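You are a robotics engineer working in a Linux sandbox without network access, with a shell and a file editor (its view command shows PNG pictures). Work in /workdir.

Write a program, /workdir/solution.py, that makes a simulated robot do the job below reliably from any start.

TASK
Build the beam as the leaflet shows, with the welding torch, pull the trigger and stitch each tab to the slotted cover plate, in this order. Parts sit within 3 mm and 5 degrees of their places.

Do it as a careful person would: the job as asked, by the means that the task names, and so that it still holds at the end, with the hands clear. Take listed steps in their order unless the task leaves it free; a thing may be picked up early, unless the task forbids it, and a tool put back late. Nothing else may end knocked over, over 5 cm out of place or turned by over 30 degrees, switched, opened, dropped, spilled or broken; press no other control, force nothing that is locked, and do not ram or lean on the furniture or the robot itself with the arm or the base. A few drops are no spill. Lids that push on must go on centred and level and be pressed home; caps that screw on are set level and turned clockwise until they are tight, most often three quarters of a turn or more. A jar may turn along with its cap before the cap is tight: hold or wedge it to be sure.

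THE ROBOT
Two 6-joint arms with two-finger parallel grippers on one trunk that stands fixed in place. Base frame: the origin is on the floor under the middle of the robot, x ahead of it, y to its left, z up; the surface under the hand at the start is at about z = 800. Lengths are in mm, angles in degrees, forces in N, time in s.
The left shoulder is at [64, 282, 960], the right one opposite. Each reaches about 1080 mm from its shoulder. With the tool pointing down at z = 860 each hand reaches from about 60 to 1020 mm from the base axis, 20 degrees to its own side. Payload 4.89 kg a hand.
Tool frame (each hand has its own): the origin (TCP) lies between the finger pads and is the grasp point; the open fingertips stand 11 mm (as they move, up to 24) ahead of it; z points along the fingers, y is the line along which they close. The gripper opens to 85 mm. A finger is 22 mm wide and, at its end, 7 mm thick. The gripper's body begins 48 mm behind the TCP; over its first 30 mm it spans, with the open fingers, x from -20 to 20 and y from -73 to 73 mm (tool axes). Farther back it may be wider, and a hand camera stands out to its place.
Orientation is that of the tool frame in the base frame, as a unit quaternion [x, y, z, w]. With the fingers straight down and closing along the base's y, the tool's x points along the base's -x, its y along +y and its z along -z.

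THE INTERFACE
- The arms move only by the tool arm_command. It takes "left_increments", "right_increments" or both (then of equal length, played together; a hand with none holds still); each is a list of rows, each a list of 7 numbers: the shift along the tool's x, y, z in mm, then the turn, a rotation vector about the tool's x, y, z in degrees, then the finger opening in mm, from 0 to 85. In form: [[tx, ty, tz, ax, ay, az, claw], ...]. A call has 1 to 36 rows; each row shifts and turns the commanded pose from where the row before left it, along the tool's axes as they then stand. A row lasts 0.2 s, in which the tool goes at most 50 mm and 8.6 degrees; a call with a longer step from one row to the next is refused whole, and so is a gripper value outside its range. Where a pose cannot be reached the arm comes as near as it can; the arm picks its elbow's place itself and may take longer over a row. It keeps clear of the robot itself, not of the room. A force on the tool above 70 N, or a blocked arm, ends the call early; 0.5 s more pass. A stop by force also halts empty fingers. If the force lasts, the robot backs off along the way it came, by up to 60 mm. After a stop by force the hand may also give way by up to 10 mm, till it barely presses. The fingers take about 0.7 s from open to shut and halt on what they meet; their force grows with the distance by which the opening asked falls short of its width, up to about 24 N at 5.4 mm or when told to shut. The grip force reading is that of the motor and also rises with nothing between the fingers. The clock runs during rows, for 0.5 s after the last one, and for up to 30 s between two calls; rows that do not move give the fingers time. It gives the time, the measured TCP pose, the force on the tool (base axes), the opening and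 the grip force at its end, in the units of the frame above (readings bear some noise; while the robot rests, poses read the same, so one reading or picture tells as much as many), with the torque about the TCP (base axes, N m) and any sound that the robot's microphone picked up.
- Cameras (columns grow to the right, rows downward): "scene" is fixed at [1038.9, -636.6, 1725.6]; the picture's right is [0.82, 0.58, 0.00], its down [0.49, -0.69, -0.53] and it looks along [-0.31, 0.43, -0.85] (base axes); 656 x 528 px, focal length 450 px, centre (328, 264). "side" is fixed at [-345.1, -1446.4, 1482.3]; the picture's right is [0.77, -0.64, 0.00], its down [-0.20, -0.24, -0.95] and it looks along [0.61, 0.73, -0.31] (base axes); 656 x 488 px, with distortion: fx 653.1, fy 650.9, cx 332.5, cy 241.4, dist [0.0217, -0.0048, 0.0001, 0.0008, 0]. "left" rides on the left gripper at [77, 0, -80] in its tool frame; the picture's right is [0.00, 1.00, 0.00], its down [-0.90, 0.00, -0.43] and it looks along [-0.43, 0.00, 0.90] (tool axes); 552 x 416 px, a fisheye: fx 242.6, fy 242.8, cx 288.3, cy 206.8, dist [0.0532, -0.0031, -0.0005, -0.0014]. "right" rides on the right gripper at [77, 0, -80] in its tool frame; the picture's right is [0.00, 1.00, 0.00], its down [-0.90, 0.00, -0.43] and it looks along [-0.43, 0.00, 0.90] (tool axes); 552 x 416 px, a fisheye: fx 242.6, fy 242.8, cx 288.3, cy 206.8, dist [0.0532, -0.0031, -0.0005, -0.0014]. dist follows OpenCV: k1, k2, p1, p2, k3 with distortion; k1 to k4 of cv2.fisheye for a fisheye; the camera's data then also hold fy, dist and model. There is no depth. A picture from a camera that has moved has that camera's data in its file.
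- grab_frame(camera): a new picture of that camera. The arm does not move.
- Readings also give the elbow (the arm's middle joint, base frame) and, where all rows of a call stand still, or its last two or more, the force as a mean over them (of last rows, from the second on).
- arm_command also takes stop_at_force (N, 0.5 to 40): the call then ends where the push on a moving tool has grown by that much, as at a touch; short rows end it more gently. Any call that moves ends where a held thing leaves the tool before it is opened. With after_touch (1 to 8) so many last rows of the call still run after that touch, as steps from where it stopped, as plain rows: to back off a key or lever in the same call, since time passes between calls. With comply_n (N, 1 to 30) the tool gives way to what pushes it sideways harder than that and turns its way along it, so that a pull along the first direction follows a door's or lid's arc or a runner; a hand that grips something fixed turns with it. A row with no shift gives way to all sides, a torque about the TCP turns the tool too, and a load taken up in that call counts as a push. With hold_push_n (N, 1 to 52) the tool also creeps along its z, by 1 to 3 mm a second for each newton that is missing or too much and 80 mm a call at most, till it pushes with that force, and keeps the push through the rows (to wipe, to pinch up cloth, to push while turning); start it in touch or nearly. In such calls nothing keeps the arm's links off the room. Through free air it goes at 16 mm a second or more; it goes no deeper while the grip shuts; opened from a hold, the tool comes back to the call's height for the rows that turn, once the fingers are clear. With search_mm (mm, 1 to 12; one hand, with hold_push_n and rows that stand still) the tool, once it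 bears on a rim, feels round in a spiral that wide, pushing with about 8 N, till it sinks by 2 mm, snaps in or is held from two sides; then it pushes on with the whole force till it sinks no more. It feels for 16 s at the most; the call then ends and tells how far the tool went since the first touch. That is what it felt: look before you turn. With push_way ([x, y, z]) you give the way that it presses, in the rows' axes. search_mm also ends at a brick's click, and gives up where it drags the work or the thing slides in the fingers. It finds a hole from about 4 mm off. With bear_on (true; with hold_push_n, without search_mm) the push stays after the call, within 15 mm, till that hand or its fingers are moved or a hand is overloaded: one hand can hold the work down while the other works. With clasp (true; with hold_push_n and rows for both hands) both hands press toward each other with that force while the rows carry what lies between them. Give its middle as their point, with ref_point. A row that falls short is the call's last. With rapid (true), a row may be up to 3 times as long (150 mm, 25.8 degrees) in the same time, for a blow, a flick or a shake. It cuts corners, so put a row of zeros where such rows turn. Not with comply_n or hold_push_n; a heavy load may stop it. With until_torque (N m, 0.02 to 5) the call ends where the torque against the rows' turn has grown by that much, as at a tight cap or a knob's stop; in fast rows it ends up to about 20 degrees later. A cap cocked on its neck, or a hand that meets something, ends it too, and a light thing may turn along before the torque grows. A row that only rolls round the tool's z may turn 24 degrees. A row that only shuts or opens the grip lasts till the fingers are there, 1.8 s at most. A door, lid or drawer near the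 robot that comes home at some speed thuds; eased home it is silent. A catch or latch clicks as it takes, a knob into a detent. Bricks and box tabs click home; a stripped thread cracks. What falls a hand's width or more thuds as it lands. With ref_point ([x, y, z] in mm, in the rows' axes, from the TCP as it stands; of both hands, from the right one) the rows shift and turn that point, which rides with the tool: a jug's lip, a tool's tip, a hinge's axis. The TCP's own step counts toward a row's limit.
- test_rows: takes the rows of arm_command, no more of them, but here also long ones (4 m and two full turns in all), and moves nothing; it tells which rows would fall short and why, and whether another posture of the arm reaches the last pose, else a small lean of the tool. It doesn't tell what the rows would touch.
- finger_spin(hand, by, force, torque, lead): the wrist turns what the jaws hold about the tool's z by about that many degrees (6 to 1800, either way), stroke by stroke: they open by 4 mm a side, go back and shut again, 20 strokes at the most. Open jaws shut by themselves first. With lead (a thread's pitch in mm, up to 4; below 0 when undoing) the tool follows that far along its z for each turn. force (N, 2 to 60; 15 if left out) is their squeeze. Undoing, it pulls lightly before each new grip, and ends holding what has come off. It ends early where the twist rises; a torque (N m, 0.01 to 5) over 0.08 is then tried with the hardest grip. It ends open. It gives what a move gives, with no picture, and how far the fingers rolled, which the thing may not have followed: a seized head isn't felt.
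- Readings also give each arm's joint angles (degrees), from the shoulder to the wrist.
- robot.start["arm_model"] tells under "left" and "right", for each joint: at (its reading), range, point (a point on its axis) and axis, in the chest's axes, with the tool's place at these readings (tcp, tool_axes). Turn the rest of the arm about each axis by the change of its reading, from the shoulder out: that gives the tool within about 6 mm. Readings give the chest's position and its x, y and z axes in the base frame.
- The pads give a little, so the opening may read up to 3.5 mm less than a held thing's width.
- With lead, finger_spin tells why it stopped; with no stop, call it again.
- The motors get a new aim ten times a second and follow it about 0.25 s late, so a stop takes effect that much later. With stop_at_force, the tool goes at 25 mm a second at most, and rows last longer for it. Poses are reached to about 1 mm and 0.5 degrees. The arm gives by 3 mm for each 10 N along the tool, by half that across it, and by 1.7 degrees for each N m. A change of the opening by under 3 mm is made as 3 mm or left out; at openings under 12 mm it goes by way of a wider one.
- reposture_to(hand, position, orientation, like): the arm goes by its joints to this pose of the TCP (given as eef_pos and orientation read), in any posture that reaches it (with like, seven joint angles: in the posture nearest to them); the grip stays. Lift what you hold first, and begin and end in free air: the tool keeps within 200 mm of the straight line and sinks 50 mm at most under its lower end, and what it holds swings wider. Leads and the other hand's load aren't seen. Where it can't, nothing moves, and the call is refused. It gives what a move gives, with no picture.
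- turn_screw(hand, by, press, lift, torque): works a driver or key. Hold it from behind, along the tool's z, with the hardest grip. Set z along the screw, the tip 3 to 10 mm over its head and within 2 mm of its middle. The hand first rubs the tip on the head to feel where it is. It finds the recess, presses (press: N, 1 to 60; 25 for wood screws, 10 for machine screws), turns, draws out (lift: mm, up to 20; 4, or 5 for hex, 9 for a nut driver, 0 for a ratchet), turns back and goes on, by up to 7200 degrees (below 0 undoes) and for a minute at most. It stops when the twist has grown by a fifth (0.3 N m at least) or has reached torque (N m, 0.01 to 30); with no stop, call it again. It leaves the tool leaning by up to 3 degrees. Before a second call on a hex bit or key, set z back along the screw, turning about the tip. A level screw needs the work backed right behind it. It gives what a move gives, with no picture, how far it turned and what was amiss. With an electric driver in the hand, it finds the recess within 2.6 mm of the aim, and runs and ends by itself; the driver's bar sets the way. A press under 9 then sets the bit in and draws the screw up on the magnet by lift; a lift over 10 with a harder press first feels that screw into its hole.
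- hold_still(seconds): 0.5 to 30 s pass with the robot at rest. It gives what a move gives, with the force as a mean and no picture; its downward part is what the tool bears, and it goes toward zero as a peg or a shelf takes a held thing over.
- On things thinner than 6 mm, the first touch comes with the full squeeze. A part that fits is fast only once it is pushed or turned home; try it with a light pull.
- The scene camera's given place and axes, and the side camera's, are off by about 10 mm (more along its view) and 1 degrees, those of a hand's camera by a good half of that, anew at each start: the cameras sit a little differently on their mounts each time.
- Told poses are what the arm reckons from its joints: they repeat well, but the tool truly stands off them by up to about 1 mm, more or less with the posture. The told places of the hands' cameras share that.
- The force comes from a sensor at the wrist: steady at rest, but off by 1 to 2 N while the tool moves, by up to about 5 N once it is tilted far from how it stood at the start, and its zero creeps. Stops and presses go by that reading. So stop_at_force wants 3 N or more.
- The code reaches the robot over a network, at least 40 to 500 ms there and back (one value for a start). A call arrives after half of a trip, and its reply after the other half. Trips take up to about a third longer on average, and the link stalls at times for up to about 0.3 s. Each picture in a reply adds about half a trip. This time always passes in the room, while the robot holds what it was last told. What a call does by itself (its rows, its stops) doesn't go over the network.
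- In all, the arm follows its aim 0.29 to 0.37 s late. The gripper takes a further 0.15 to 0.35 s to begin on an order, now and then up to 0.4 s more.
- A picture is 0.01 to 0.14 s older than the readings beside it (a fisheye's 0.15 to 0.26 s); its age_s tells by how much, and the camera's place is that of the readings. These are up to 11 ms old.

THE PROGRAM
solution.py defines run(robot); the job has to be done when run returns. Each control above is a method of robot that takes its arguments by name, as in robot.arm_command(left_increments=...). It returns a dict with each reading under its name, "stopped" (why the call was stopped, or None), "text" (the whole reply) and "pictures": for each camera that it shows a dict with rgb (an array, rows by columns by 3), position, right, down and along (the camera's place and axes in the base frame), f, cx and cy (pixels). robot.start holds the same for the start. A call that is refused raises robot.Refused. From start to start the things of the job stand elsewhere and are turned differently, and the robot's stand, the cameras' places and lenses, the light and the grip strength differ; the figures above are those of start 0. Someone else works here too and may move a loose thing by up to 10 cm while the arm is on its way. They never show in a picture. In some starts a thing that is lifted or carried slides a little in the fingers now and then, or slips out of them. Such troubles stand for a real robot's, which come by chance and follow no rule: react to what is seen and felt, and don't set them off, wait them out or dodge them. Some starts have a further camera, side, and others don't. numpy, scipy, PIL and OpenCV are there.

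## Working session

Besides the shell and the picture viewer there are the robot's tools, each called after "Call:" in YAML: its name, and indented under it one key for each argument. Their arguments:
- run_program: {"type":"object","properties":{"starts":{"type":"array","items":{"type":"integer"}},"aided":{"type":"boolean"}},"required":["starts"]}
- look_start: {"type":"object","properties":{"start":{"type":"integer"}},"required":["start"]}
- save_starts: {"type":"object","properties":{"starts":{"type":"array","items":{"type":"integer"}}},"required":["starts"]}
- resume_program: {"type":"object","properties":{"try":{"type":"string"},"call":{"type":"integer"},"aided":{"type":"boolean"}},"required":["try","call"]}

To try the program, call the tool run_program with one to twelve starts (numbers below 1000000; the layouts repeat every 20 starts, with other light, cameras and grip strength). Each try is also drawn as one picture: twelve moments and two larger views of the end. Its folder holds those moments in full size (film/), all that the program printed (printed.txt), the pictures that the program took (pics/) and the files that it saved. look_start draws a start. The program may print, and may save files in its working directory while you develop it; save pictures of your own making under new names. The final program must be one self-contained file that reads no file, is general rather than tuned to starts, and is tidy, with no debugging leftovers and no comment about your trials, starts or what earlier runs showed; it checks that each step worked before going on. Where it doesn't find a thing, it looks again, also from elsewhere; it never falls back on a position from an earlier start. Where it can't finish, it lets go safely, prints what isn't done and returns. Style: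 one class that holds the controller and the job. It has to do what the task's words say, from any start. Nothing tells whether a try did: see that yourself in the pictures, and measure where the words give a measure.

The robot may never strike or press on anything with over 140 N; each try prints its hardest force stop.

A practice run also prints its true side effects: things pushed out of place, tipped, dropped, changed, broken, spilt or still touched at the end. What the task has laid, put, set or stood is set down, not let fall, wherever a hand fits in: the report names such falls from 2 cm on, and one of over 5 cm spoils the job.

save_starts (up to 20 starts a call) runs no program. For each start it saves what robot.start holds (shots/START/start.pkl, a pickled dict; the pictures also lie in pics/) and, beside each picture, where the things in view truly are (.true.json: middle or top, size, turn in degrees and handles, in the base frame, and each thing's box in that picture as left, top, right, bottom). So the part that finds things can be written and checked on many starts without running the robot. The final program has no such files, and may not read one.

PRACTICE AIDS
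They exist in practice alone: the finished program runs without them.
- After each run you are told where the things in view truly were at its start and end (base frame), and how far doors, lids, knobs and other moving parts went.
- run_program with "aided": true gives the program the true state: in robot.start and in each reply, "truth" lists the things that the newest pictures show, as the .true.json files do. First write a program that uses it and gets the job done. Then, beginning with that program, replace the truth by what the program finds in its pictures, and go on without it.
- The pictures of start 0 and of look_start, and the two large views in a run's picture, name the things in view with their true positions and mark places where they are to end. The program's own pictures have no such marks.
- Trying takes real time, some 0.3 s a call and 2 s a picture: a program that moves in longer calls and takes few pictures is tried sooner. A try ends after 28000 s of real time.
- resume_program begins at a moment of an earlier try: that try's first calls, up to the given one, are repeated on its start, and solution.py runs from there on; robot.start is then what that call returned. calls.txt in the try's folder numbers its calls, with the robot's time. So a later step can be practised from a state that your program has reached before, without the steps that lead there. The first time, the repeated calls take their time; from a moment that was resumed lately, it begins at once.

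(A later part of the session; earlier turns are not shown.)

```bash
cd /workdir; cat src/p2_see.py src/p3_find.py src/p4_build.py
```

```text
    # ------------------------------------------------------------------ seeing

    def view_of(self, picture, hand=None):
        """A picture with its camera's told pose and, for a hand camera, the outline of the gripper before it."""
        told = np.eye(4)
        told[:3] = np.array([picture[key] for key in ('right', 'down', 'along', 'position')], float).T
        left, _, right = np.linalg.svd(told[:3, :3])
        told[:3, :3] = left @ right
        rgb = np.asarray(picture['rgb'], np.float32)
        view = SimpleNamespace(hand=hand, told=told, rgb=rgb / max(np.percentile(rgb, 85), 30.),
                               focal=vec(picture['f'], picture.get('fy', picture['f'])),
                               centre=vec(picture['cx'], picture['cy']), dist=picture.get('dist'),
                               fisheye=picture.get('model') == 'fisheye', tool=None, screens=[])
        if hand:
            view.tool = self.measured(hand)
            told[:3, 3] = view.tool[:3, 3] + told[:3, :3] @ CAMERA_OFFSET
            view.screens = [(self.gripper_boxes(self.width(h)), self.measured(h)) for h in HANDS]
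            view.screens += [(WRIST, self.measured(h)) for h in HANDS if h != hand]
        return view

    @staticmethod
    def gripper_boxes(opening):
        half, tip = opening / 2, 25 - 13 * (opening / 85) ** 2
        boxes = [(-24, 24, -48, 48, -120, -45)]
        for s in (-1, 1):
            boxes += [(-13, 13, s * (half - .5), s * (half + 11), tip - 42, tip + 2),
                      (-15, 15, s * (half + 2), s * (half + 20), tip - 45, tip - 12),
                      (-21, 21, s * max(half - 22, 3), s * (half + 42), -75, tip - 38)]
        return np.sort(np.array(boxes, float).reshape(-1, 3, 2), axis=2)

    def camera(self, view):
        return view.told @ self.mount[view.hand] if view.hand else view.told

    def project(self, view, points, camera=None):
        """Pixels of base-frame points."""
        camera = self.camera(view) if camera is None else camera
        p = (points - camera[:3, 3]) @ camera[:3, :3]
        if not view.fisheye:
            return view.centre + view.focal * p[..., :2] / np.maximum(p[..., 2:], 1e-6)
        r = np.hypot(p[..., 0], p[..., 1]) + 1e-9
        angle = np.arctan2(r, p[..., 2])
        bent = angle * (1 + angle ** 2 * np.polyval(view.dist[3::-1], np.minimum(angle, 1.4) ** 2))
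        return view.centre + view.focal * p[..., :2] * (bent / r)[..., None]

    @staticmethod
    def in_picture(view, pixels, margin=5):
        height, width = view.rgb.shape[:2]
        inside = ((pixels > margin) & (pixels < vec(width, height) - 1 - margin)).all(-1)
        if view.fisheye:
            inside &= np.linalg.norm(pixels - view.centre, axis=-1) < .5 * width - 4 - margin
        return inside

    def in_sight(self, view, points, screens=()):
        """Which points are in the picture and hidden by none of the (boxes, pose) screens."""
        clear = self.in_picture(view, self.project(view, points))
        for boxes, T in [*view.screens, *screens]:
            back = inv(T)
            eye = apply(back, self.camera(view)[:3, 3])
            rays = apply(back, points) - eye
            rays = np.where(np.abs(rays) < 1e-9, 1e-9, rays)
            hits = (boxes[None] - eye[:, None]) / rays[:, None, :, None]
            enter, leave = hits.min(3).max(2), hits.max(3).min(2)
            clear &= ~((enter < leave) & (enter < 1) & (leave > 0)).any(1)
        return clear

    @staticmethod
    def round_edges(model, eye):
        """The near halves of a lathed model's rings, and its silhouette, as seen from eye."""
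        near = (unit(eye - model.points) * model.outward).sum(1) > .2
        edges = [(model.points[near], model.ways[near], model.outward[near])]
        x, radius, slope = model.flanks.T[..., None]
        axis, toward = vec(1, 0, 0), unit(eye * (0, 1, 1))
        lean = np.clip((radius + slope * (eye[0] - x)) / np.hypot(eye[1], eye[2]), -1, 1)
        for side in (-1, 1):
            out = lean * toward + side * np.sqrt(1 - lean ** 2) * np.cross(axis, toward)
            edges.append((x * axis + radius * out, axis + slope * out, out))
        return [np.concatenate(column) for column in zip(*edges)]

    def outline(self, view, things, T, screens=()):
        """Points and directions, in the frame T, of the edges that this view shows of the (model, pose) things."""
        screens = [*screens, *[(model.boxes, T @ at) for model, at in things]]
        points, ways = [], []
        for model, at in things:
            p, way, out = model.points, model.ways, model.outward
            if model.flanks is not None:
                p, way, out = self.round_edges(model, apply(inv(T @ at), self.camera(view)[:3, 3]))
            shown = self.in_sight(view, apply(T @ at, p + .05 * out), screens)
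            points.append(apply(at, p[shown]))
            ways.append(way[shown] @ at[:3, :3].T)
        return np.concatenate(points), np.concatenate(ways)

    def across(self, view, points, ways, T):
        """Pixels of edge points, and the direction across each edge in the picture."""
        pixels = self.project(view, apply(T, points))
        along = unit(self.project(view, apply(T, points + .5 * ways)) - pixels)
        return pixels, along[:, ::-1] * (1, -1)

    @staticmethod
    def sample(image, pixels):
        pixels = pixels.astype(np.float32)
        return cv2.remap(image, pixels[..., 0], pixels[..., 1], cv2.INTER_LINEAR, borderMode=cv2.BORDER_REPLICATE)

    def nearest_edges(self, view, pixels, normals, reach):
        """How far along its normal the picture's edge lies from each pixel, and how strong it is."""
        steps = np.arange(-reach - 1.5, reach + 1.6, .5)
        lines = pixels[:, None] + steps[:, None] * normals[:, None]
        along = (normals[:, ::-1] * (-1, 1))[:, None]
        profile = np.mean([self.sample(view.rgb, lines + k * along) for k in (-2, -1, 0, 1, 2)], axis=0)
        slope = np.linalg.norm(profile[:, 3:] - profile[:, :-3], axis=2)
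        before, here, after = slope[:, :-2], slope[:, 1:-1], slope[:, 2:]
        steps = -reach - .25 + .5 * np.arange(here.shape[1])
        merit = np.where((here >= before) & (here > after), np.sqrt(here) * np.exp(-(steps / reach) ** 2), 0)
        best = np.arange(len(pixels)), merit.argmax(1)
        bend = np.minimum(before[best] - 2 * here[best] + after[best], -1e-6)
        offset = steps[best[1]] + .25 * np.clip((before[best] - after[best]) / bend, -1, 1)
        return offset, np.where(merit[best] > 0, here[best], 0)

    def fit(self, views, things, T, slack, reaches=(5, 3, 2, 2), screens=(), calibrate=False):
        """Refines the pose T of rigidly joined things; slack tells how far each of its six numbers may give.

        With calibrate, the mount of the views' camera is refined too. Returns the pose and the share of the
        expected edges that the pictures confirm.
        """
        slack = vec(*slack, *([8, 8, 8, 1, 1, 1] if calibrate else [0] * 6))
        free, change, hand = slack > 0, np.zeros(12), views[0].hand
        start, mount = T, self.mount[hand]
        share = 0.
        for reach in reaches:
            matches = []
            for view in views:
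                points, ways = self.outline(view, things, T, screens)
                if len(points):
                    pixels, normals = self.across(view, points, ways, T)
                    offset, strength = self.nearest_edges(view, pixels, normals, reach)
                    matches.append((view, points, normals, (pixels * normals).sum(1) + offset,
                                    np.clip((strength - .025) / .08, 0, 1)))
            if not matches:
                return T, 0.

            def misses(x):
                change[free] = x
                moved, mounted = start @ pose(*change[:6]), mount @ pose(*change[6:])
                return np.concatenate([
                    (self.project(v, apply(moved, p), v.told @ mounted if calibrate else None) * n).sum(1) - edge
                    for v, p, n, edge, _ in matches])

            weight = np.concatenate([m[4] for m in matches])
            x = change[free].copy()
            for _ in range(4):
                miss = misses(x)
                slopes = np.array([(misses(x + .01 * e) - miss) / .01 for e in np.eye(len(x))]).T
                trust = weight / (1 + (miss / (.3 * reach)) ** 2) ** 2
                stiffness = np.diag(2 / slack[free] ** 2)
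                x = x - np.linalg.solve(slopes.T @ (trust[:, None] * slopes) + stiffness,
                                        slopes.T @ (trust * miss) + stiffness @ x)
            share = float(np.mean((np.abs(misses(x)) < 1) & (weight > .15)))
            T = start @ pose(*change[:6])
            if calibrate:
                self.mount[hand] = mount @ pose(*change[6:])
        return T, share

    def ranked(self, views, things, T, changes, blur=1., screens=(), count=1):
        """Of the poses T @ change, so many distinct ones whose edges lie best on those of the pictures."""
        changes = np.asarray(changes, float)
        poses = np.tile(HERE, (len(changes), 1, 1))
        poses[:, :3, :3] = Rotation.from_rotvec(changes[:, 3:], degrees=True).as_matrix()
        poses[:, :3, 3] = changes[:, :3]
        poses, score, marks = T @ poses, np.zeros(len(changes)), [np.zeros((len(changes), 1, 2))]
        for view in views:
            points, ways = self.outline(view, things, T, screens)
            if not len(points):
                continue
            keep = np.linspace(0, len(points) - 1, min(len(points), 300)).astype(int)
            points, normals = points[keep], self.across(view, points[keep], ways[keep], T)[1]
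            soft = cv2.GaussianBlur(view.rgb, (0, 0), blur)
            pixels = self.project(view, points @ poses[:, :3, :3].transpose(0, 2, 1) + poses[:, None, :3, 3])
            step = self.sample(soft, pixels + blur * normals) - self.sample(soft, pixels - blur * normals)
            score += (np.tanh(np.linalg.norm(step, axis=2) / .2) * self.in_picture(view, pixels)).sum(1)
            marks.append(pixels[:, ::10])
        marks, best = np.concatenate(marks, 1), []
        while len(best) < count and score.max() >= 0:
            best.append(poses[score.argmax()])
            score[np.linalg.norm(marks - marks[score.argmax()], axis=2).max(1) < 5 * blur] = -1
        return best

    def best_of(self, *arguments):
        return self.ranked(*arguments)[0]

    def lock_on(self, views, things, T, changes, blur, slack):
        """Fits things from the pose T and then from the likeliest changes of it, till a fit is convincing."""
        best = self.fit(views, things, T, slack, (5, 4, 3, 2, 2))
        if best[1] < .85:
            for start in self.ranked(views, things, T, changes, blur, count=30):
                best = max(best, self.fit(views, things, start, slack, (5, 4, 3, 2, 2)), key=lambda fit: fit[1])
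                if best[1] > .85:
                    break
        return best[0]

    # ------------------------------------------------------------------ finding

    def candidates(self, view, probes, height, centre, radius, yaws, count=5):
        """Likely poses on the table of a thing whose plan view shows each probe's cue (cue, x, y, length, width)."""
        cell = 2.5
        ticks = np.arange(-radius, radius + cell, cell)
        plan = np.stack([*np.meshgrid(ticks, ticks), np.full((len(ticks),) * 2, height)], -1)
        found = []
        for yaw in yaws:
            T = pose(centre[0], centre[1], TABLE_Z, rz=yaw)
            pixels = self.project(view, apply(T, plan))
            photo = cv2.GaussianBlur(self.sample(view.rgb, pixels), (0, 0), .7)
            eye = apply(inv(T), self.camera(view)[:3, 3])
            steep = np.linalg.norm(plan - eye, axis=2) < 2.3 * eye[2]
            inside = (self.in_picture(view, pixels) & steep).astype(np.float32)
            tint = photo / (photo.sum(2, keepdims=True) + .15)
            tint /= np.median(tint[inside > 0], axis=0) if inside.any() else 1
            cues = {'dark': lambda: np.clip((.65 - photo.max(2)) / .3, 0, 1),
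                    'red': lambda: np.clip((tint[..., 0] - tint[..., 1:].max(2) - .15) / .5, 0, 1),
                    'blue': lambda: np.clip((tint[..., 2] - tint[..., :2].max(2) - .1) / .35, 0, 1),
                    'end': lambda: np.tanh(np.linalg.norm(cv2.Sobel(photo, -1, 1, 0), axis=2) / .7),
                    'side': lambda: np.tanh(np.linalg.norm(cv2.Sobel(photo, -1, 0, 1), axis=2) / .7)}
            cues = {name: cues[name]() * inside for name in {probe[0] for probe in probes}}
            score = 0
            for name, x, y, length, width in probes:
                mean = cv2.blur(cues[name], (max(1, round(length / cell)), max(1, round(width / cell))))
                mean = cv2.warpAffine(mean, np.float32([[1, 0, -x / cell], [0, 1, -y / cell]]), mean.shape[::-1])
                score = score + np.sqrt(np.maximum(mean, 0))
            peaks = np.argwhere(score == cv2.dilate(score, np.ones((9, 9), np.uint8)))
            for row, column in sorted(peaks, key=lambda p: -score[p[0], p[1]])[:3]:
                found.append((score[row, column], T @ pose(ticks[column], ticks[row])))
        best = []
        for _, T in sorted(found, key=lambda f: -f[0]):
            if len(best) < count and all(np.linalg.norm(T[:3, 3] - B[:3, 3]) > 15 or T[:3, 0] @ B[:3, 0] < .97
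                                         for B in best):
                best.append(T)
        return best

    @staticmethod
    def rectangle(length, width):
        """Probes for the four sides of a rectangle."""
        return ([('side', x * length / 4, y * width / 2, length / 2, 4) for x in (-1, 1) for y in (-1, 1)]
                + [('end', x * length / 2, 0, 4, width) for x in (-1, 1)])

    def track(self, view, things, T, far=0., screens=()):
        """Fits things that stand on the table near the pose T, first trying shifts of up to far."""
        if far:
            T = self.best_of([view], things, T, spread(x=(far, 2.5), y=(far, 2.5), rz=(3, 1.5)), 1.5, screens)
        return self.fit([view], things, T, (10, 10, 0, 0, 0, 5), (4, 3, 2, 2), screens)

    def things_of(self, what):
        """The (model, pose) things that make up the jig, the board or the lying torch as they are now."""
        if what == 'jig':
            return [(JIG, HERE)] + [(part.model, part.place) for part in self.parts if part.state == 'placed']
        if what == 'board':
            return [(BOARD, HERE)] + [(part.model, part.home) for part in self.parts if part.state == 'waiting']
        return [(model, LYING @ at) for model, at in TORCH]

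    def spot(self, view, what):
        """Searches all of this view for the jig, the board or the torch. False if it is not there."""
        flips, height = [HERE], 10
        if what == 'jig':
            probes, yaws = self.rectangle(240, 120), np.arange(0, 180, 4)
            probes += [('dark', x, 0, 100, 100) for x in (-55, 55)] + [('red', x, 0, 25, 60) for x in (-97, 97)]
        elif what == 'board':
            probes, yaws, flips = self.rectangle(230, 260), np.arange(-90, 90, 4), [HERE, pose(rz=180)]
        else:
            probes = [('dark', -20, 0, 60, 24), ('dark', 45, 0, 60, 24), ('red', 44, 23, 32, 5), ('blue', 87, 0, 8, 24)]
            yaws, height = np.arange(0, 360, 4), 20
        best, merit = None, .55
        for rank, T in enumerate(self.candidates(view, probes, height, view.tool[:2, 3], 420, yaws, 3)):
            for flip in flips:
                fitted, share = self.track(view, self.things_of(what), T @ flip, 7.5)
                if share - .1 * rank > merit:
                    best, merit = fitted, share - .1 * rank
        self.note('spot', what, merit)
        if best is not None:
            setattr(self, what, best @ pose(rz=180) if what == 'jig' and best[1, 0] < 0 else best)
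        return best is not None

    def find(self, hand, what):
        """Looks for the jig, the board or the torch from high above, from one place after another."""
        known = getattr(self, what)
        first = vec(650, {'jig': -100, 'board': 170, 'torch': -350}[what]) if known is None else known[:2, 3]
        farthest = (800 if first[1] < -200 else 720, 280)
        self.rise(hand, 960)
        for offset in ((0, 0), (-70, -90), (-70, 90), (90, 0), (-160, 0)):
            if self.spot(self.look_from(hand, pose(*np.minimum(first + offset, farthest), 1100) @ DOWN), what):
                return
        raise Trouble(f'the {what} was not found')

    def refresh(self, view, what, screens=()):
        """Measures the jig, the board or the torch anew in a close view; False if it is not about where it was."""
        for far in (0, 12.5):
            T, share = self.track(view, self.things_of(what), getattr(self, what), far, screens)
            self.note('refresh', what, parts_of(inv(getattr(self, what)) @ T)[[0, 1, 5]], share)
            if share > .62:
                setattr(self, what, T)
                return True
        return False

    def calibrate(self, hand):
        """Finds how the hand's camera truly sits on its mount, from several views of the empty jig."""
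        jig = [(JIG, HERE)]
        changes = spread(x=(15, 3), y=(15, 3), z=(8, 8), rz=(1.5, 1.5))
        corners = JIG.points[::20]
        for attempt in range(3):
            self.mount[hand] = HERE
            if attempt or self.jig is None:
                self.find(hand, 'jig')
            seen = []
            for yaw, tilt, along, distance in ((0, 0, 0, 210), (-90, 0, 30, 190), (0, 0, 90, 165), (0, -25, 0, 210),
                                               (0, 0, -90, 165), (80, 0, -30, 190)):
                view = self.look_at(hand, apply(self.jig, vec(along, 0, 12)), distance, yaw, tilt, 85)
                T = self.best_of([view], jig, self.jig, changes, 2)
                T, share = self.fit([view], jig, T, (10, 10, 10, 1, 1, 2))
                if share > .5:
                    seen.append((view, T))
            if len(seen) < 5:
                continue

            def misses(x):
                return np.concatenate([
                    self.project(v, apply(self.jig @ pose(x[6], x[7], rz=x[8]), corners), v.told @ pose(*x[:6]))
                    - self.project(v, apply(T, corners)) for v, T in seen]).ravel()

            x = least_squares(misses, np.zeros(9), loss='soft_l1').x
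            self.mount[hand], T = pose(*x[:6]), self.jig @ pose(x[6], x[7], rz=x[8])
            views = [view for view, _ in seen]
            for _ in range(2):
                T = self.fit(views, jig, T, (10, 10, .3, 0, 0, 2), (3, 2, 2), calibrate=True)[0]
            singles = [self.fit([view], jig, T, (5, 5, 0, 0, 0, 2), (3, 2)) for view in views]
            if all(share > .6 and np.linalg.norm(single[:3, 3] - T[:3, 3]) < 1.2 for single, share in singles):
                self.jig = placed(T, [*T[:2, 3], TABLE_Z])
                return
        raise Trouble(f'the {hand} camera could not be calibrated')

    # ------------------------------------------------------------------ building

    @staticmethod
    def over(T, height):
        """The tool pointing down at this height over a part, closing across it, its camera on the robot's side."""
        yaw = (heading(T) + 135) % 180 - 135
        return pose(*apply(T, vec(0, 0, height)), rz=yaw) @ DOWN

    def hand_for(self, part, lying):
        goals = [self.over(T, 110) for T in (lying, self.jig @ part.place)]
        strain = {hand: max(self.overreach(hand, goal) for goal in goals) for hand in HANDS}
        return 'left' if strain['left'] < max(-10, strain['right']) else 'right'

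    def look_beside(self, hand, T, opening):
        """A view of a standing part from a little to one side, so that its face shows."""
        goal = placed(self.over(T, 0), [*T[:2, 3], CARRY_Z])
        aside = goal[:3, 1] * -np.sign(goal[:3, 1] @ vec(1, .5, 0))
        return self.look_from(hand, pose(*35 * aside) @ goal, opening)

    def others(self, part, what):
        T = getattr(self, what)
        return [(model.boxes, T @ at) for model, at in self.things_of(what)
                if at is not part.place and at is not part.home]

    def locate(self, hand, part):
        """The part's pose in its holder, from a close view."""
        for _ in range(3):
            view = self.look_beside(hand, self.board @ part.home, part.thick + 26)
            if self.refresh(view, 'board'):
                T, share = self.fit([view], [(part.model, HERE)], self.board @ part.home, (2, 1, .3, .3, .3, 1),
                                    (3, 2, 2), self.others(part, 'board'))
                self.note('locate', part.name, parts_of(inv(self.board @ part.home) @ T), share)
                return T if share > .45 else None
            self.find(hand, 'board')
        raise Trouble('the board does not stay in sight')

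    def holds(self, hand, part):
        return abs(self.width(hand) - part.thick) < 2.5

    def pick(self, hand, part, T):
        """Takes the part that stands at T and lifts it. Returns its pose in the tool's frame, or None."""
        goal = self.over(T, part.grip)
        self.go(hand, pose(z=40) @ goal, part.thick + 20, rest=1)
        self.settle(hand, pose(z=40) @ goal)
        if not self.go(hand, self.shifted(hand, goal), step=10, stop_at_force=6):
            self.grip(hand, 0)
            held = inv(self.measured(hand)) @ T
            if self.holds(hand, part):
                self.rise(hand, goal[2, 3] + 20, step=7)
            if self.holds(hand, part):
                self.rise(hand, CARRY_Z, step=15)
            if self.holds(hand, part):
                return pose(y=-held[1, 3]) @ held
        self.grip(hand, part.thick + 16)
        self.rise(hand, CARRY_Z)
        return None

    def in_hand(self, view, part, held):
        """The held part's pose in the tool's frame. Only the cover plate shows how far it has slid."""
        thing, T, slack = [(part.model, HERE)], view.tool @ held, (0, 1, 0, 0, 0, .3)
        if part.model is COVER:
            T = self.best_of([view], thing, T, [(0, 0, z, 0, 0, 0) for z in np.arange(-9, 2.)], .8)
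            slack = (1, 1, 2, 1, 1, .3)
        T, share = self.fit([view], thing, T, slack, (3, 2, 2))
        self.note('in hand', parts_of(inv(view.tool @ held) @ T), share)
        return inv(view.tool) @ T if share > .5 else held

    def seat_pose(self, part, held):
        """The tool's pose with the held part in its place."""
        goals = [self.jig @ part.place @ pose(rz=flip) @ inv(held) for flip in (0, 180)]
        return max(goals, key=lambda goal: goal[:3, 0] @ vec(-1, 1, 0))

    def line_up(self, hand, part, held, clearance):
        """Holds the part just over its place, measuring part and jig in the same picture. None if it is lost."""
        for _ in range(4):
            goal = self.seat_pose(part, held)
            view = self.look_from(hand, placed(goal, [*goal[:2, 3], CARRY_Z]))
            if not self.holds(hand, part):
                return None
            held = self.in_hand(view, part, held)
            if not self.refresh(view, 'jig', [(part.model.boxes, view.tool @ held)]):
                self.find(hand, 'jig')
                continue
            if np.linalg.norm((self.seat_pose(part, held) - view.tool)[:2, 3]) > 15:
                continue
            self.go(hand, self.shifted(hand, pose(z=clearance) @ self.seat_pose(part, held)), step=12, rest=2)
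            view = self.picture(hand)
            if not self.holds(hand, part):
                return None
            held = self.in_hand(view, part, held)
            if self.refresh(view, 'jig', [(part.model.boxes, view.tool @ held)]):
                if np.linalg.norm((self.seat_pose(part, held) - view.tool)[:2, 3]) < 5:
                    return held
            self.rise(hand, CARRY_Z)
        raise Trouble('the jig does not stay in sight')

    def insert(self, hand, part, held):
        """Lowers the part into its place, feeling round for it where it stops short. False if it is lost."""
        for _ in range(3):
            held = self.line_up(hand, part, held, part.entry + 10)
            if held is None:
                return False
            seat, short = self.seat_pose(part, held), part.entry
            for x, y in FEELING:
                if y and short < part.entry - 2.5:
                    continue
                goal = seat @ pose(x, y)
                self.settle(hand, placed(goal, [*goal[:2, 3], self.measured(hand)[2, 3]]))
                self.go(hand, self.shifted(hand, pose(z=-3) @ goal), step=4, stop_at_force=6)
                short = self.measured(hand)[2, 3] - seat[2, 3]
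                self.note('insert', (x, y), round(short, 1), parts_of(inv(goal) @ self.measured(hand)), self.last[hand + '_force'])
                if short < (15 if part.model is RIB else 2.5) or not self.holds(hand, part):
                    return True
                self.go(hand, pose(z=4) @ self.aim[hand], step=5, rest=1)
            if short < part.entry - 2.5:
                self.go(hand, self.shifted(hand, pose(z=-3) @ seat), step=4, stop_at_force=6)
                return True
            self.rise(hand, CARRY_Z, step=10)
        raise Trouble(f'a {part.name} does not go into its place')

    def seated(self, hand, part):
        """The part's pose near its place in the jig, from a close view, or None."""
        place = self.jig @ part.place
        view = self.look_beside(hand, place, None)
        self.refresh(view, 'jig', [(part.model.boxes, place)])
        place, thing, screens = self.jig @ part.place, [(part.model, HERE)], self.others(part, 'jig')
        T = self.best_of([view], thing, place, [(x, 0, z, 0, 0, 0) for x in (-2, 0, 2) for z in range(0, 43)], 1, screens)
        T, share = self.fit([view], thing, T, (2, 1, 3, 2, 2, 1), (3, 2, 2), screens)
        self.note('seated', parts_of(inv(place) @ T), share)
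        return T if share > .45 else None

    def fit_part(self, part):
        T = None
        for _ in range(6):
            hand = self.hand_for(part, self.board @ part.home)
            self.park('left' if hand == 'right' else 'right')
            T = self.locate(hand, part) if T is None else T
            if T is None:
                raise Trouble(f'a {part.name} is not to be found')
            held, T = self.pick(hand, part, T), None
            if held is None:
                continue
            part.state = 'held'
            inserted = self.insert(hand, part, held)
            self.grip(hand, part.thick + 14)
            self.rise(hand, CARRY_Z)
            T = self.seated(hand, part) if inserted else None
            if T is not None:
                off = apply(T, part.model.points) - apply(self.jig @ part.place, part.model.points)
                if np.abs(off).max() < (5 if part.model is RIB else 2.8):
                    part.state = 'placed'
                    return
            part.state = 'waiting'
        raise Trouble(f'a {part.name} does not go into its place')

    def build(self):
        self.park('left')
        self.calibrate('right')
        self.park('right')
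        self.calibrate('left')
        self.find('left', 'board')
        for part in self.parts:
            self.fit_part(part)
```

```bash
cd /workdir; cat dev/dbg.py dev/r8.py dev/r5.py dev/r1.py dev/t25.py dev/cnt.py dev/kin.py dev/off.py; ls runs | tail -5; cat runs/051*/log.txt | cut -c1-250
```

```text
import pickle, traceback
np.set_printoptions(suppress=True, precision=2, linewidth=200)
class Dbg(BeamJob):
    count = 0; log = None
    def __init__(s, robot):
        if 'arm_model' not in robot.start: robot.start['arm_model'] = pickle.load(open('/workdir/shots/0/start.pkl', 'rb'))['arm_model']
        BeamJob.__init__(s, robot)
    def note(s, *a):
        a = [round(float(x), 2) if isinstance(x, (float, np.floating)) else x for x in a]
        with open('log.txt', 'a') as f: print(f"{s.last['time_s']:.0f}s", *a, file=f)
    def picture(s, hand):
        reply = s.robot.grab_frame(camera=hand); raw = reply['pictures'][hand]; s.truth = {t['name']: t for t in reply.get('truth') or []}
        v = s.view_of(raw, hand); s.count += 1
        d = dict(pic=raw, last={k: x for k, x in s.last.items() if k != 'pictures'}, hand=hand, mount=dict(s.mount), jig=s.jig, board=s.board, truth=s.truth, more=dict(torch=s.torch, T=getattr(s, 'T', None), in_left=s.in_left), states=[p.state for p in s.parts], by=[f.name for f in traceback.extract_stack()][-5:-1])
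        pickle.dump(d, open(f'v{s.count:03d}.pkl', 'wb')); s.note('pic', s.count, hand, *d['by'][1:])
        return v
    def move(s, goals, *a, **k):
        st = BeamJob.move(s, goals, *a, **k)
        heard = [l for l in s.last['text'].split('\n') if l.startswith('heard') or 'reach' in l or 'leant' in l]
        if (st and 'on the row' not in st) or heard: s.note('MOVE', st, heard, [f.name for f in traceback.extract_stack()][-5:-1])
        return st
    def watch(s, views, T, *a):
        T = BeamJob.watch(s, views, T, *a); s.T = T; s.check(T); return T
    def check(s, T):
        a, b, n = T[:3, :3].T
        o = ['   ypr', vec(heading(T) - 90, -np.degrees(np.arcsin(a[2])), np.degrees(np.arctan2(-b[2], n[2]))), 'H', T[:3, 3], 'tip', apply(T, TIP[:3, 3])]
        if getattr(s, 'checking', 0) and 'truth' in s.last:
            tr = {t['name']: t for c in ('scene', 'left') for t in s.robot.grab_frame(camera=c)['truth']}
            for name, p in (('torch trigger', (44.5, 22.7 - tr.get('torch trigger', {}).get('now', 0), 0)), ('gas nozzle', apply(TIP, (-31.5, 0, 0)))):
                if name in tr: o += [name[-7:], (vec(*tr[name]['centre']) - apply(T, p)) @ T[:3, :3], tr[name].get('now', '')]
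        s.note(*o)
    def restore(s, path):
        d = pickle.load(open(path, 'rb'))
        for p, st in zip(s.parts, d.pop('states')): p.state = st
        d.pop('count', 0); s.__dict__.update(d)
    def keep(s, name):
        s.note('KEEP', name); pickle.dump({k: v for k, v in s.__dict__.items() if k not in ('robot', 'last', 'parts', 'truth')} | {'states': [p.state for p in s.parts]}, open(name + '.pkl', 'wb'))
    def survey(s):
        s.park('right'); s.rise('left', 1000)
        for x in (-50, 50): s.look_at('left', apply(s.jig, vec(x, 0, 57)), 130, 0, 0, 85)
        a = s.aim['left']
        s.go('left', placed(pose(rz=25) @ pose(ry=-75) @ DOWN, s.jig[:3, 3] + (-60, 400, 260)), step=30, rest=2); s.picture('left')
        s.go('left', a, step=30)
    def see_work(s):
        v = BeamJob.see_work(s); s.note('  lag', *[(s.aim[h] - s.measured(h))[:3, 3] for h in HANDS])
        if 'torch trigger' in s.truth or 'welding torch' in s.truth: s.note('  truth', *[(k, s.truth[k]['centre']) for k in ('welding torch', 'gas nozzle') if k in s.truth], 'noz err', vec(*s.truth['gas nozzle']['centre']) - apply(v.tool @ s.in_left @ TIP, (-31.5, 0, 0)) if 'gas nozzle' in s.truth else '')
        return v
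    def see_nozzle(s):
        v = BeamJob.see_nozzle(s)
        if getattr(s, 'both', 0) and s.width('right') < 60:
            r = s.picture('right'); w = SimpleNamespace(**vars(v)); w.screens = v.screens[:-1]
            things = [(m, inv(NECK) @ at) for m, at in TORCH[::2]]; G0 = v.tool @ s.in_left @ NECK
            G = s.ranked([r], things, G0, spread(rx=(30, 1), ry=(2, 1), rz=(1, .5)), 2.5)[0]
            G, sh = s.fit([w, r], things, G, (8,) * 6, (5, 4, 3, 2, 2)); T = G @ inv(NECK); s.in_left = inv(v.tool) @ T
            a, b, n = T[:3, :3].T
            s.note('   BOTH ypr', vec(heading(T) - 90, -np.degrees(np.arcsin(a[2])), np.degrees(np.arctan2(-b[2], n[2]))), sh, 'in right', parts_of(TRIGGER_GRIP @ inv(r.tool) @ T))
        return v
class X(Dbg):
    def stitch(j, x):
        if not j.open_tabs: return
        up = vec(0, 0, 1); Z = COVER_TOP
        def one(k, s, depth, a, b, rows, hover):
            s, a, b = vec(*s, Z), vec(*a, Z + hover), vec(*b, Z + hover)
            j.tip_to(*s + 20 * up)
            for _ in range(2):
                j.tip_to(*s + 7 * up); j.see_nozzle()
            n = j.truth.get('gas nozzle')
            err = n and vec(*n['centre']) - apply(j.measured('left') @ j.in_left @ TIP, (-31.5, 0, 0))
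            j.guide([s + 3 * up, s, s - depth * up, s - depth * up, *np.linspace(a, b, rows), b, b + 8 * up, b + 16 * up])
            heard = [l for l in j.last['text'].split('\n') if 'heard' in l]
            j.tip_to(s[0] + 28, 5, Z + 18); j.see_nozzle()
            pickle.dump(j.robot.grab_frame(camera='side')['pictures']['side'], open(f'side{k:02d}.pkl', 'wb'))
            print(k, s, heard, 'noz err', err, 'elev', np.degrees(np.arcsin(-(j.measured('left') @ j.in_left @ TIP)[2, 0])).round(1))
        for k, a in enumerate(PASSES): one(k, *a)
        j.open_tabs.clear()
PASSES = [((92, 8), 1.5, (92, 8), (92, -9), 21, 1.2),
          ((75, 13), 1.5, (75, 11.5), (75, -9), 25, 1.2),
          ((58, 8), 1.5, (58, 8), (58, 8), 1, 1.2),
          ((42, 8), 1.5, (42, 8), (42, -9), 8, 1.2),
          ((27.2, 8.75), 2.5, (25, 8), (25, -9), 21, 1.2),
          ((8, 8), 1.5, (8, 8), (8, -9), 21, 3),
          ((-8, 8), 1.5, (-8, 8), (-8, -9), 21, -1),
          ((-25, 13), 1.5, (-27, 10), (-27, -9), 23, -1.5),
          ((-42, 8), 1.5, (-42, 8), (-42, 0), 27, 1.2),
          ((-73, 13), 1.5, (-73, 11.5), (-73, -9), 25, 2.5)]
def run(robot):
    j = X(robot)
    J = np.array([t for t in robot.grab_frame(camera='scene')['truth'] if t['name'] in ('welding torch',)][0]['centre'])
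    j.restore({(745, -191): '/workdir/runs/033_start6/built.pkl', (745, -291): '/workdir/runs/033_start2/built.pkl', (895, -291): '/workdir/runs/033_start15/built.pkl'}[tuple(J[:2].round().astype(int))])
    try:
        j.weld(); j.survey()
    except Trouble as e:
        print('TROUBLE', e)
def run(robot):
    j = Dbg(robot)
    J = np.array([t for t in robot.grab_frame(camera='scene')['truth'] if t['name'] in ('welding torch',)][0]['centre'])
    j.restore({(745, -191): '/workdir/runs/033_start6/built.pkl', (745, -291): '/workdir/runs/033_start2/built.pkl', (895, -291): '/workdir/runs/033_start15/built.pkl'}[tuple(J[:2].round().astype(int))])
    j.checking = 0; j.both = 0
    try:
        j.weld(); j.survey()
    except Trouble as e:
        print('TROUBLE', e)
def run(robot):
    j = Dbg(robot)
    try:
        j.build()
        j.note('mounts', parts_of(j.mount['left']), parts_of(j.mount['right']), 'jig', parts_of(j.jig))
        j.park('left'); j.keep('built')
        H = j.jig[:3, 3] + vec(197, -276, 15)
        j.look_from('right', pose(H[0] - 60, H[1], 1080) @ DOWN, 85)
        for a, b, yaw, tilt in ((20, 0, -90, 15), (-30, 0, 0, 15), (60, 0, 0, 0), (200, 10, 0, 10), (280, 65, 0, 10), (280, 65, -50, 10)):
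            j.look_at('right', H + vec(-b + .04 * a, a, 0), 170, yaw, tilt)
        j.park('right'); j.keep('end')
    except Trouble as e:
        print('TROUBLE', e)
from off import *
for run,ns in (('048',(6,8,10,11,12)),('049',(2,4)),('047',(8,10,11,12,13,15,20)),('045',(8,10,11,12,13,15,20))):
  for n in ns:
    j,l=V(run,n)
    print(run,n,l.hand,'hands', parts_of(inv(j.measured('left')@inv(NECK_GRIP)@TRIGGER_GRIP)@j.measured('right')), j.last['time_s'], j.last['right_torque'], j.last['left_torque'])
from off import *
run=sys.argv[1]; ims=[]
for f in sorted(glob.glob(glob.glob(f'/workdir/runs/{run}*')[0]+'/side*.pkl')):
    im=cv2.resize(pickle.load(open(f,'rb'))['rgb'][25:70,45:105],None,fx=2.1,fy=2.1,interpolation=cv2.INTER_CUBIC); cv2.putText(im,f[-6:-4],(2,12),0,.45,(255,255,0),1); ims.append(im)
N=len(glob.glob(glob.glob(f'/workdir/runs/{run}*')[0]+'/v*.pkl'))
b=[]
for n,r in ((N-2,(-105,0)),(N-1,(0,105))):
    j,v=V(run,n); b.append(rect(j,v,j.jig,r,(-30,30),6,57))
top=np.hstack(ims[::-1]); low=np.hstack(b); W=max(top.shape[1],low.shape[1])
pad=lambda a: np.pad(a,((0,0),(0,W-a.shape[1]),(0,0)))
Image.fromarray(np.vstack([pad(top),pad(low)])).save('/workdir/pics/a.png')
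from base import *
M = pickle.load(open('/workdir/shots/0/start.pkl','rb'))['arm_model']
CH = A(0,0,960)
IDX=[0,1,3,4,5,6]
def fk(h,q,full=False):
    m=M[h]; R=np.eye(3); t=np.zeros(3); ax=[]; pt=[]
    for i,v in zip(IDX,q):
        a=np.array(m['axis'][i]); a=a/np.linalg.norm(a); p=np.array(m['point'][i])
        ax.append(R@a); pt.append(R@p+t+CH)
        Q=Rot.from_rotvec(a*np.radians(v-m['at'][i])).as_matrix()
        t=t+R@(p-Q@p); R=R@Q
    P=R@np.array(m['tcp'])+t+CH; O=R@np.array(m['tool_axes']).T
    return (P,O,np.array(ax),np.array(pt)) if full else (P,O)
def home(h): return np.array(M[h]['at'])[IDX]
def ik(h,P,O,q=None,it=60):
    q=home(h) if q is None else q.copy(); rg=np.array(M[h]['range'])[IDX]
    for k in range(it):
        p,o,ax,pt=fk(h,q,True)
        e=np.r_[P-p,200*Rot.from_matrix(O@o.T).as_rotvec()]
        if np.linalg.norm(e)<0.1: break
        J=np.vstack([np.cross(ax,p-pt).T,200*ax.T])
        d=np.degrees(np.linalg.solve(J.T@J+25*np.eye(6),J.T@e)); d*=min(1,12/np.abs(d).max())
        q=np.clip(q+d,rg[:,0],rg[:,1])
    return q,np.linalg.norm(e)
def torch_frame(yaw,gam,roll):
    a=A(0,1,0); b=A(-1,0,0); n=A(0,0,1)
    Q=Rz(yaw)@Ry(-roll)@Rz(gam)
    return Q@a,Q@b,Q@n
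def hand(a,b,n,lean,camside):
    z=np.sin(np.radians(lean))*a-np.cos(np.radians(lean))*n
    x=camside*(np.cos(np.radians(lean))*a+np.sin(np.radians(lean))*n)
    return np.array([x,np.cross(z,x),z]).T
def ext(h,P,O,flip=1):
    s=1 if h=='left' else -1
    W=P-242*O[:,2]-A(60,420*s,960); r=np.hypot(W[0],W[1]); d=127.
    rho=np.sqrt(r*r-d*d); th=np.arctan2(W[1],W[0])+s*np.arctan2(d,rho)
    u=A(np.cos(th),np.sin(th),0); l=s*A(np.sin(th),-np.cos(th),0)
    e=s*np.cross(l,O[:,2]); sn=np.linalg.norm(e); e=flip*e/sn
    return np.hypot(rho-100*e@u,W[2]-100*e[2]),np.degrees(np.arccos(l@O[:,2])),np.degrees(np.arctan2(e[2],e@u))
import sys, glob, pickle, itertools, time
sys.path.insert(0,'/workdir/dev')
from PIL import Image
from vis import grid, load
_src=''.join(open(f).read() for f in sorted(glob.glob('/workdir/src/p*.py')))
exec(_src)
np.set_printoptions(suppress=True,precision=2,linewidth=200)
class Off(BeamJob):
    def __init__(s):
        s.mount={h:np.eye(4) for h in HANDS}; s.mount[None]=np.eye(4)
    def measured(s,h):
        T=np.eye(4); T[:3,:3]=Rotation.from_quat(s.last[h+'_orientation']).as_matrix(); T[:3,3]=s.last[h+'_eef_pos']; return T
    def width(s,h): return s.last[h+'_grip_width']
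    def old(s,run,name,hand):
        d=load(run,name); s.last=d['last']; v=s.view_of(d['pic'],hand); v.raw=d['pic']['rgb']; v.truth=d['reply'].get('truth'); return v
    def draw(s,v,things,T,scale=2,screens=(),crop=None,gam=.75,im=None,col=None):
        if im is None: im=cv2.resize((255*np.clip(v.rgb*.85,0,1)**gam).astype(np.uint8),None,fx=scale,fy=scale,interpolation=cv2.INTER_CUBIC)
        p,w=s.outline(v,things,T,screens)
        if len(p):
            q,n=s.across(v,p,w,T); o,g=s.nearest_edges(v,q,n,2)
            for a,oo,gg in zip(q,o,g):
                cv2.circle(im,tuple(np.round((a+.5)*scale-.5).astype(int)),1,col or ((0,255,0) if abs(oo)<1 and gg>.037 else (255,0,0)),-1)
        if crop=='auto':
            lo=np.maximum(q.min(0)-15,0)*scale; hi=(q.max(0)+15)*scale; im=im[int(lo[1]):int(hi[1]),int(lo[0]):int(hi[0])]
        elif crop: im=im[crop[1]*scale:crop[3]*scale,crop[0]*scale:crop[2]*scale]
        return im
def gridof(*axes): return list(itertools.product(*axes))
I4=np.eye(4)
def V(run,n,j=None):
    d=pickle.load(open(glob.glob(f'/workdir/runs/{run}*')[0]+f'/v{n:03d}.pkl','rb'))
    j=j or Off()
    j.last=d['last']; j.mount=dict(d['mount']); j.jig=d['jig']; j.board=d['board']
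    j.parts=parts()
    for p,st in zip(j.parts,d['states']): p.state=st
    for k,x in d.get('more',{}).items(): setattr(j,k,x)
    j.note=lambda *a: print(*a)
    v=j.view_of(d['pic'],d['hand']); v.raw=d['pic']['rgb']; v.by=d['by']
    return j,v
class _R:
    def __init__(s): s.start=pickle.load(open('/workdir/shots/0/start.pkl','rb'))
def parts(): return BeamJob(_R()).parts
from vis import ruled
def rect(j,v,T,ur,vr,s=5,z=0,step=10,gam=.7):
    U,W=np.meshgrid(np.arange(ur[0],ur[1],1/s),np.arange(vr[0],vr[1],1/s))
    q=j.project(v,apply(T,np.stack([U,W,0*U+z],-1))).astype(np.float32)
    im=(255*np.clip(cv2.remap(v.rgb,q[...,0],q[...,1],cv2.INTER_CUBIC)*.85,0,1)**gam).astype(np.uint8)
    im=ruled(im,ur,vr,s,step)
    return im
047_start2
048_start15
049_start15
050_start15
051_start15
740s pic 1 right take_torch find look_from
740s spot torch 0.93
753s pic 2 right weld take_torch look_from
753s refresh torch [ 1.03 -1.77  1.73] 0.9
781s pic 3 right run weld hand_over
781s watch [-2.48 -2.45  1.8  -6.27  1.98  3.02] 0.91
781s    ypr [ 7.54 -5.17  4.96] H [ 859.55 -168.96  912.84] tip [727.53 133.55 933.61]
787s MOVE None ['left hand out of reach, approached as far as the arm can: row 12 (row 12: joint 3 at its end (1 is at the shoulder); short by 5.0 mm and 0.0 degrees)'] ['run', 'weld', 'hand_over', 'go']
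789s pic 4 left weld hand_over look_from
789s watch [ 0.19 -0.03  0.01  0.51 -0.17  0.28] 0.89
789s    ypr [ 7.39 -5.01  4.38] H [ 859.43 -168.81  912.86] tip [728.17 134.02 933.66]
791s pic 5 left weld hand_over look_from
791s watch [0.5  0.08 0.4  0.77 0.29 0.27] 0.85
791s    ypr [ 7.34 -5.3   3.57] H [ 859.32 -168.17  912.69] tip [728.24 134.53 936.39]
812s pic 6 left watch_hanging see_nozzle see_nozzle
812s wire [ 1.35 -0.66 -1.31 -0.17 -2.18 -3.79] 0.96 elev -14.81 [-1.6, -0.8, -0.8] [2.3, -0.4, -0.6] -0.71 17.6 85.2
812s pic 7 right stitch_tabs regrip watch_hanging
812s watch [ 0.09  0.18  0.3   4.37  0.3  -0.19] 0.71
812s    ypr [  6.87 -14.57  -5.09] H [ 838.54 -159.45  870.05] tip [711.51 132.99 957.87]
823s pic 8 left watch_hanging see_nozzle see_nozzle
823s wire [ 1.32 -0.7  -1.46  4.2  -2.29 -3.72] 0.97 elev -14.77 [-1.3, -1.0, -1.1] [0.6, 0.2, -0.4] -0.68 17.6 85.2
823s pic 9 right stitch_tabs regrip watch_hanging
823s watch [-0.15  0.12 -0.78  2.37 -1.12 -0.05] 0.8
823s    ypr [  7.06 -14.21  -7.75] H [ 839.18 -159.05  869.06] tip [711.73 132.55 959.02]
835s MOVE None ['heard: click'] ['stitch_tabs', 'regrip', 'grip', 'go']
835s regrip 40.8 13.0 [1.7, 0.7, 0.0]
841s pic 10 left stitch_tabs see_nozzle see_nozzle
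841s wire [ 1.05 -0.68 -2.02  6.3  -6.91 -0.26] 0.95 elev -0.1 [0.0, 6.8, 0.9] [-4.0, -8.6, -10.8] -0.49 16.4 41.2
846s pic 11 left stitch_tabs see_nozzle see_nozzle
846s wire [ 1.33 -0.74 -1.46  6.25 -9.05  0.36] 0.9 elev 15.39 [-3.2, 15.1, 0.6] [-1.6, -16.4, -11.9] -0.38 16.4 40.4
846s refresh jig [1.34 0.35 0.08] 0.88
851s pic 12 left stitch_tabs see_nozzle see_nozzle
851s wire [  5.13  -0.85   2.1    6.24 -16.98   0.65] 0.9 elev 24.25 [-5.3, 15.6, -3.0] [1.2, -17.2, -9.5] -0.36 16.4 39.6
857s pic 13 left stitch_tabs see_nozzle see_nozzle
857s wire [  9.39  -0.93   6.29   6.07 -18.12   1.98] 0.9 elev 37.86 [-9.0, 17.0, -8.1] [4.4, -19.7, -6.7] -0.21 15.6 40.0
857s pic 14 left see_work see_nozzle see_nozzle
857s wire [  9.38  -0.86   6.34   6.08 -18.05   1.94] 0.9 elev 37.94 [-9.0, 17.0, -8.1] [4.4, -19.7, -6.7] -0.21 15.6 40.0
857s work [0.19 0.16 0.22] 0.98
857s tip [ 98.73  17.03 120.44]
857s   lag [  0.48  -7.15 -13.1 ] [-5.1   4.05  7.05]
857s   truth ('welding torch', [803.0, -140.0, 1075.0]) ('gas nozzle', [741.0, -47.0, 940.0]) noz err [ 0.48 -0.92  0.19]
866s pic 15 left one see_nozzle see_nozzle
866s wire [ 10.42  -1.02   7.29   6.2  -18.18   1.2 ] 0.89 elev 38.22 [-9.4, 15.4, -7.7] [3.0, -18.2, -4.7] -0.19 16.0 40.0
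869s pic 16 left one see_nozzle see_nozzle
869s wire [ 10.52  -1.11   8.28   6.26 -20.81   0.88] 0.92 elev 35.97 [-7.6, 14.4, -7.0] [0.7, -16.4, -5.7] -0.24 16.0 40.0
879s pic 17 left one see_nozzle see_nozzle
879s wire [  1.14  -1.95  17.62   7.83 -29.25  -6.81] 0.34 elev 31.45 [-3.1, 11.1, -0.9] [-3.2, -13.9, -10.2] -0.37 21.2 34.4
879s wire [ -8.22  -5.75  38.22   5.96 -35.81   1.87] 0.49 elev 22.29 [-3.1, 11.1, -0.9] [-3.2, -13.9, -10.2] -0.37 21.2 34.4
889s SHORT {'left': (array([801.5 , -57.73, 976.18,  44.4 , 147.56, -26.36]), array([803.8 , -55.4 , 996.1 ,  45.37, 143.17, -26.22]), [18.9, 42.4, 0.0, 66.2, 137.7, 72.0, -11.5]), 'right': (array([ 871.28, -206.72, 1081.51,   81.2 ,  115.03,  -12.83
897s MOVE stopped in row 2 (left hand): the held thing left the tool; the commanded pose is now the measured one [] ['hand_back', 'regrip', 'grip', 'go']
897s pic 18 left watch_hanging see_nozzle see_nozzle
897s wire [ 10.92  -1.73  17.9    7.62 -27.29  -6.13] 0.28 elev 18.38 [0.0, 0.2, -6.0] [-4.5, -0.3, -0.1] -0.4 18.4 85.2
897s wire [ -6.26  -5.6   40.24   6.11 -34.59   1.4 ] 0.44 elev 9.83 [0.0, 0.2, -6.0] [-4.5, -0.3, -0.1] -0.4 18.4 85.2
```

```bash
cd /workdir; ls runs/051_start15 | head -50; tail -n +366 runs/051_start15/calls.txt | cut -c1-220 | head -90
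```

```text
calls.txt
film
film.png
log.txt
pics
printed.txt
solution.py
v001.pkl
v002.pkl
v003.pkl
v004.pkl
v005.pkl
v006.pkl
v007.pkl
v008.pkl
v009.pkl
v010.pkl
v011.pkl
v012.pkl
v013.pkl
v014.pkl
v015.pkl
v016.pkl
v017.pkl
v018.pkl
366 733.8 s grab_frame
367 734.5 s grab_frame
368 736.2 s arm_command
369 740.2 s arm_command
370 740.6 s grab_frame
371 753.2 s arm_command
372 753.6 s grab_frame
373 755.9 s arm_command
374 757.6 s arm_command
375 759.4 s arm_command
376 761.1 s arm_command
377 762.9 s arm_command
378 765.4 s arm_command
379 768.3 s arm_command
380 770.6 s arm_command
381 773.8 s arm_command
382 780.7 s arm_command
383 781.2 s grab_frame
384 786.7 s arm_command
385 788.7 s arm_command
386 789.1 s grab_frame
387 791.4 s arm_command
388 791.9 s grab_frame
389 802.0 s arm_command
390 805.2 s arm_command
391 808.4 s arm_command
392 812.5 s arm_command
393 813.0 s grab_frame
394 815.1 s grab_frame
395 820.0 s arm_command
396 822.7 s arm_command
397 823.2 s grab_frame
398 823.9 s grab_frame
399 828.5 s arm_command
400 830.3 s arm_command
401 832.0 s arm_command
402 835.0 s arm_command
403 836.9 s arm_command
404 841.1 s arm_command
405 841.5 s grab_frame
406 846.3 s arm_command
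407 846.8 s grab_frame
408 851.4 s arm_command
409 851.9 s grab_frame
410 856.7 s arm_command
411 857.2 s grab_frame
412 858.5 s grab_frame
413 862.0 s arm_command
414 864.3 s arm_command
415 866.5 s arm_command
416 866.9 s grab_frame
417 869.2 s arm_command
418 869.6 s grab_frame
419 876.6 s arm_command
420 879.4 s arm_command
421 879.8 s grab_frame
422 885.8 s arm_command
423 889.1 s arm_command
424 895.1 s arm_command
425 897.2 s arm_command
426 897.6 s grab_frame
```

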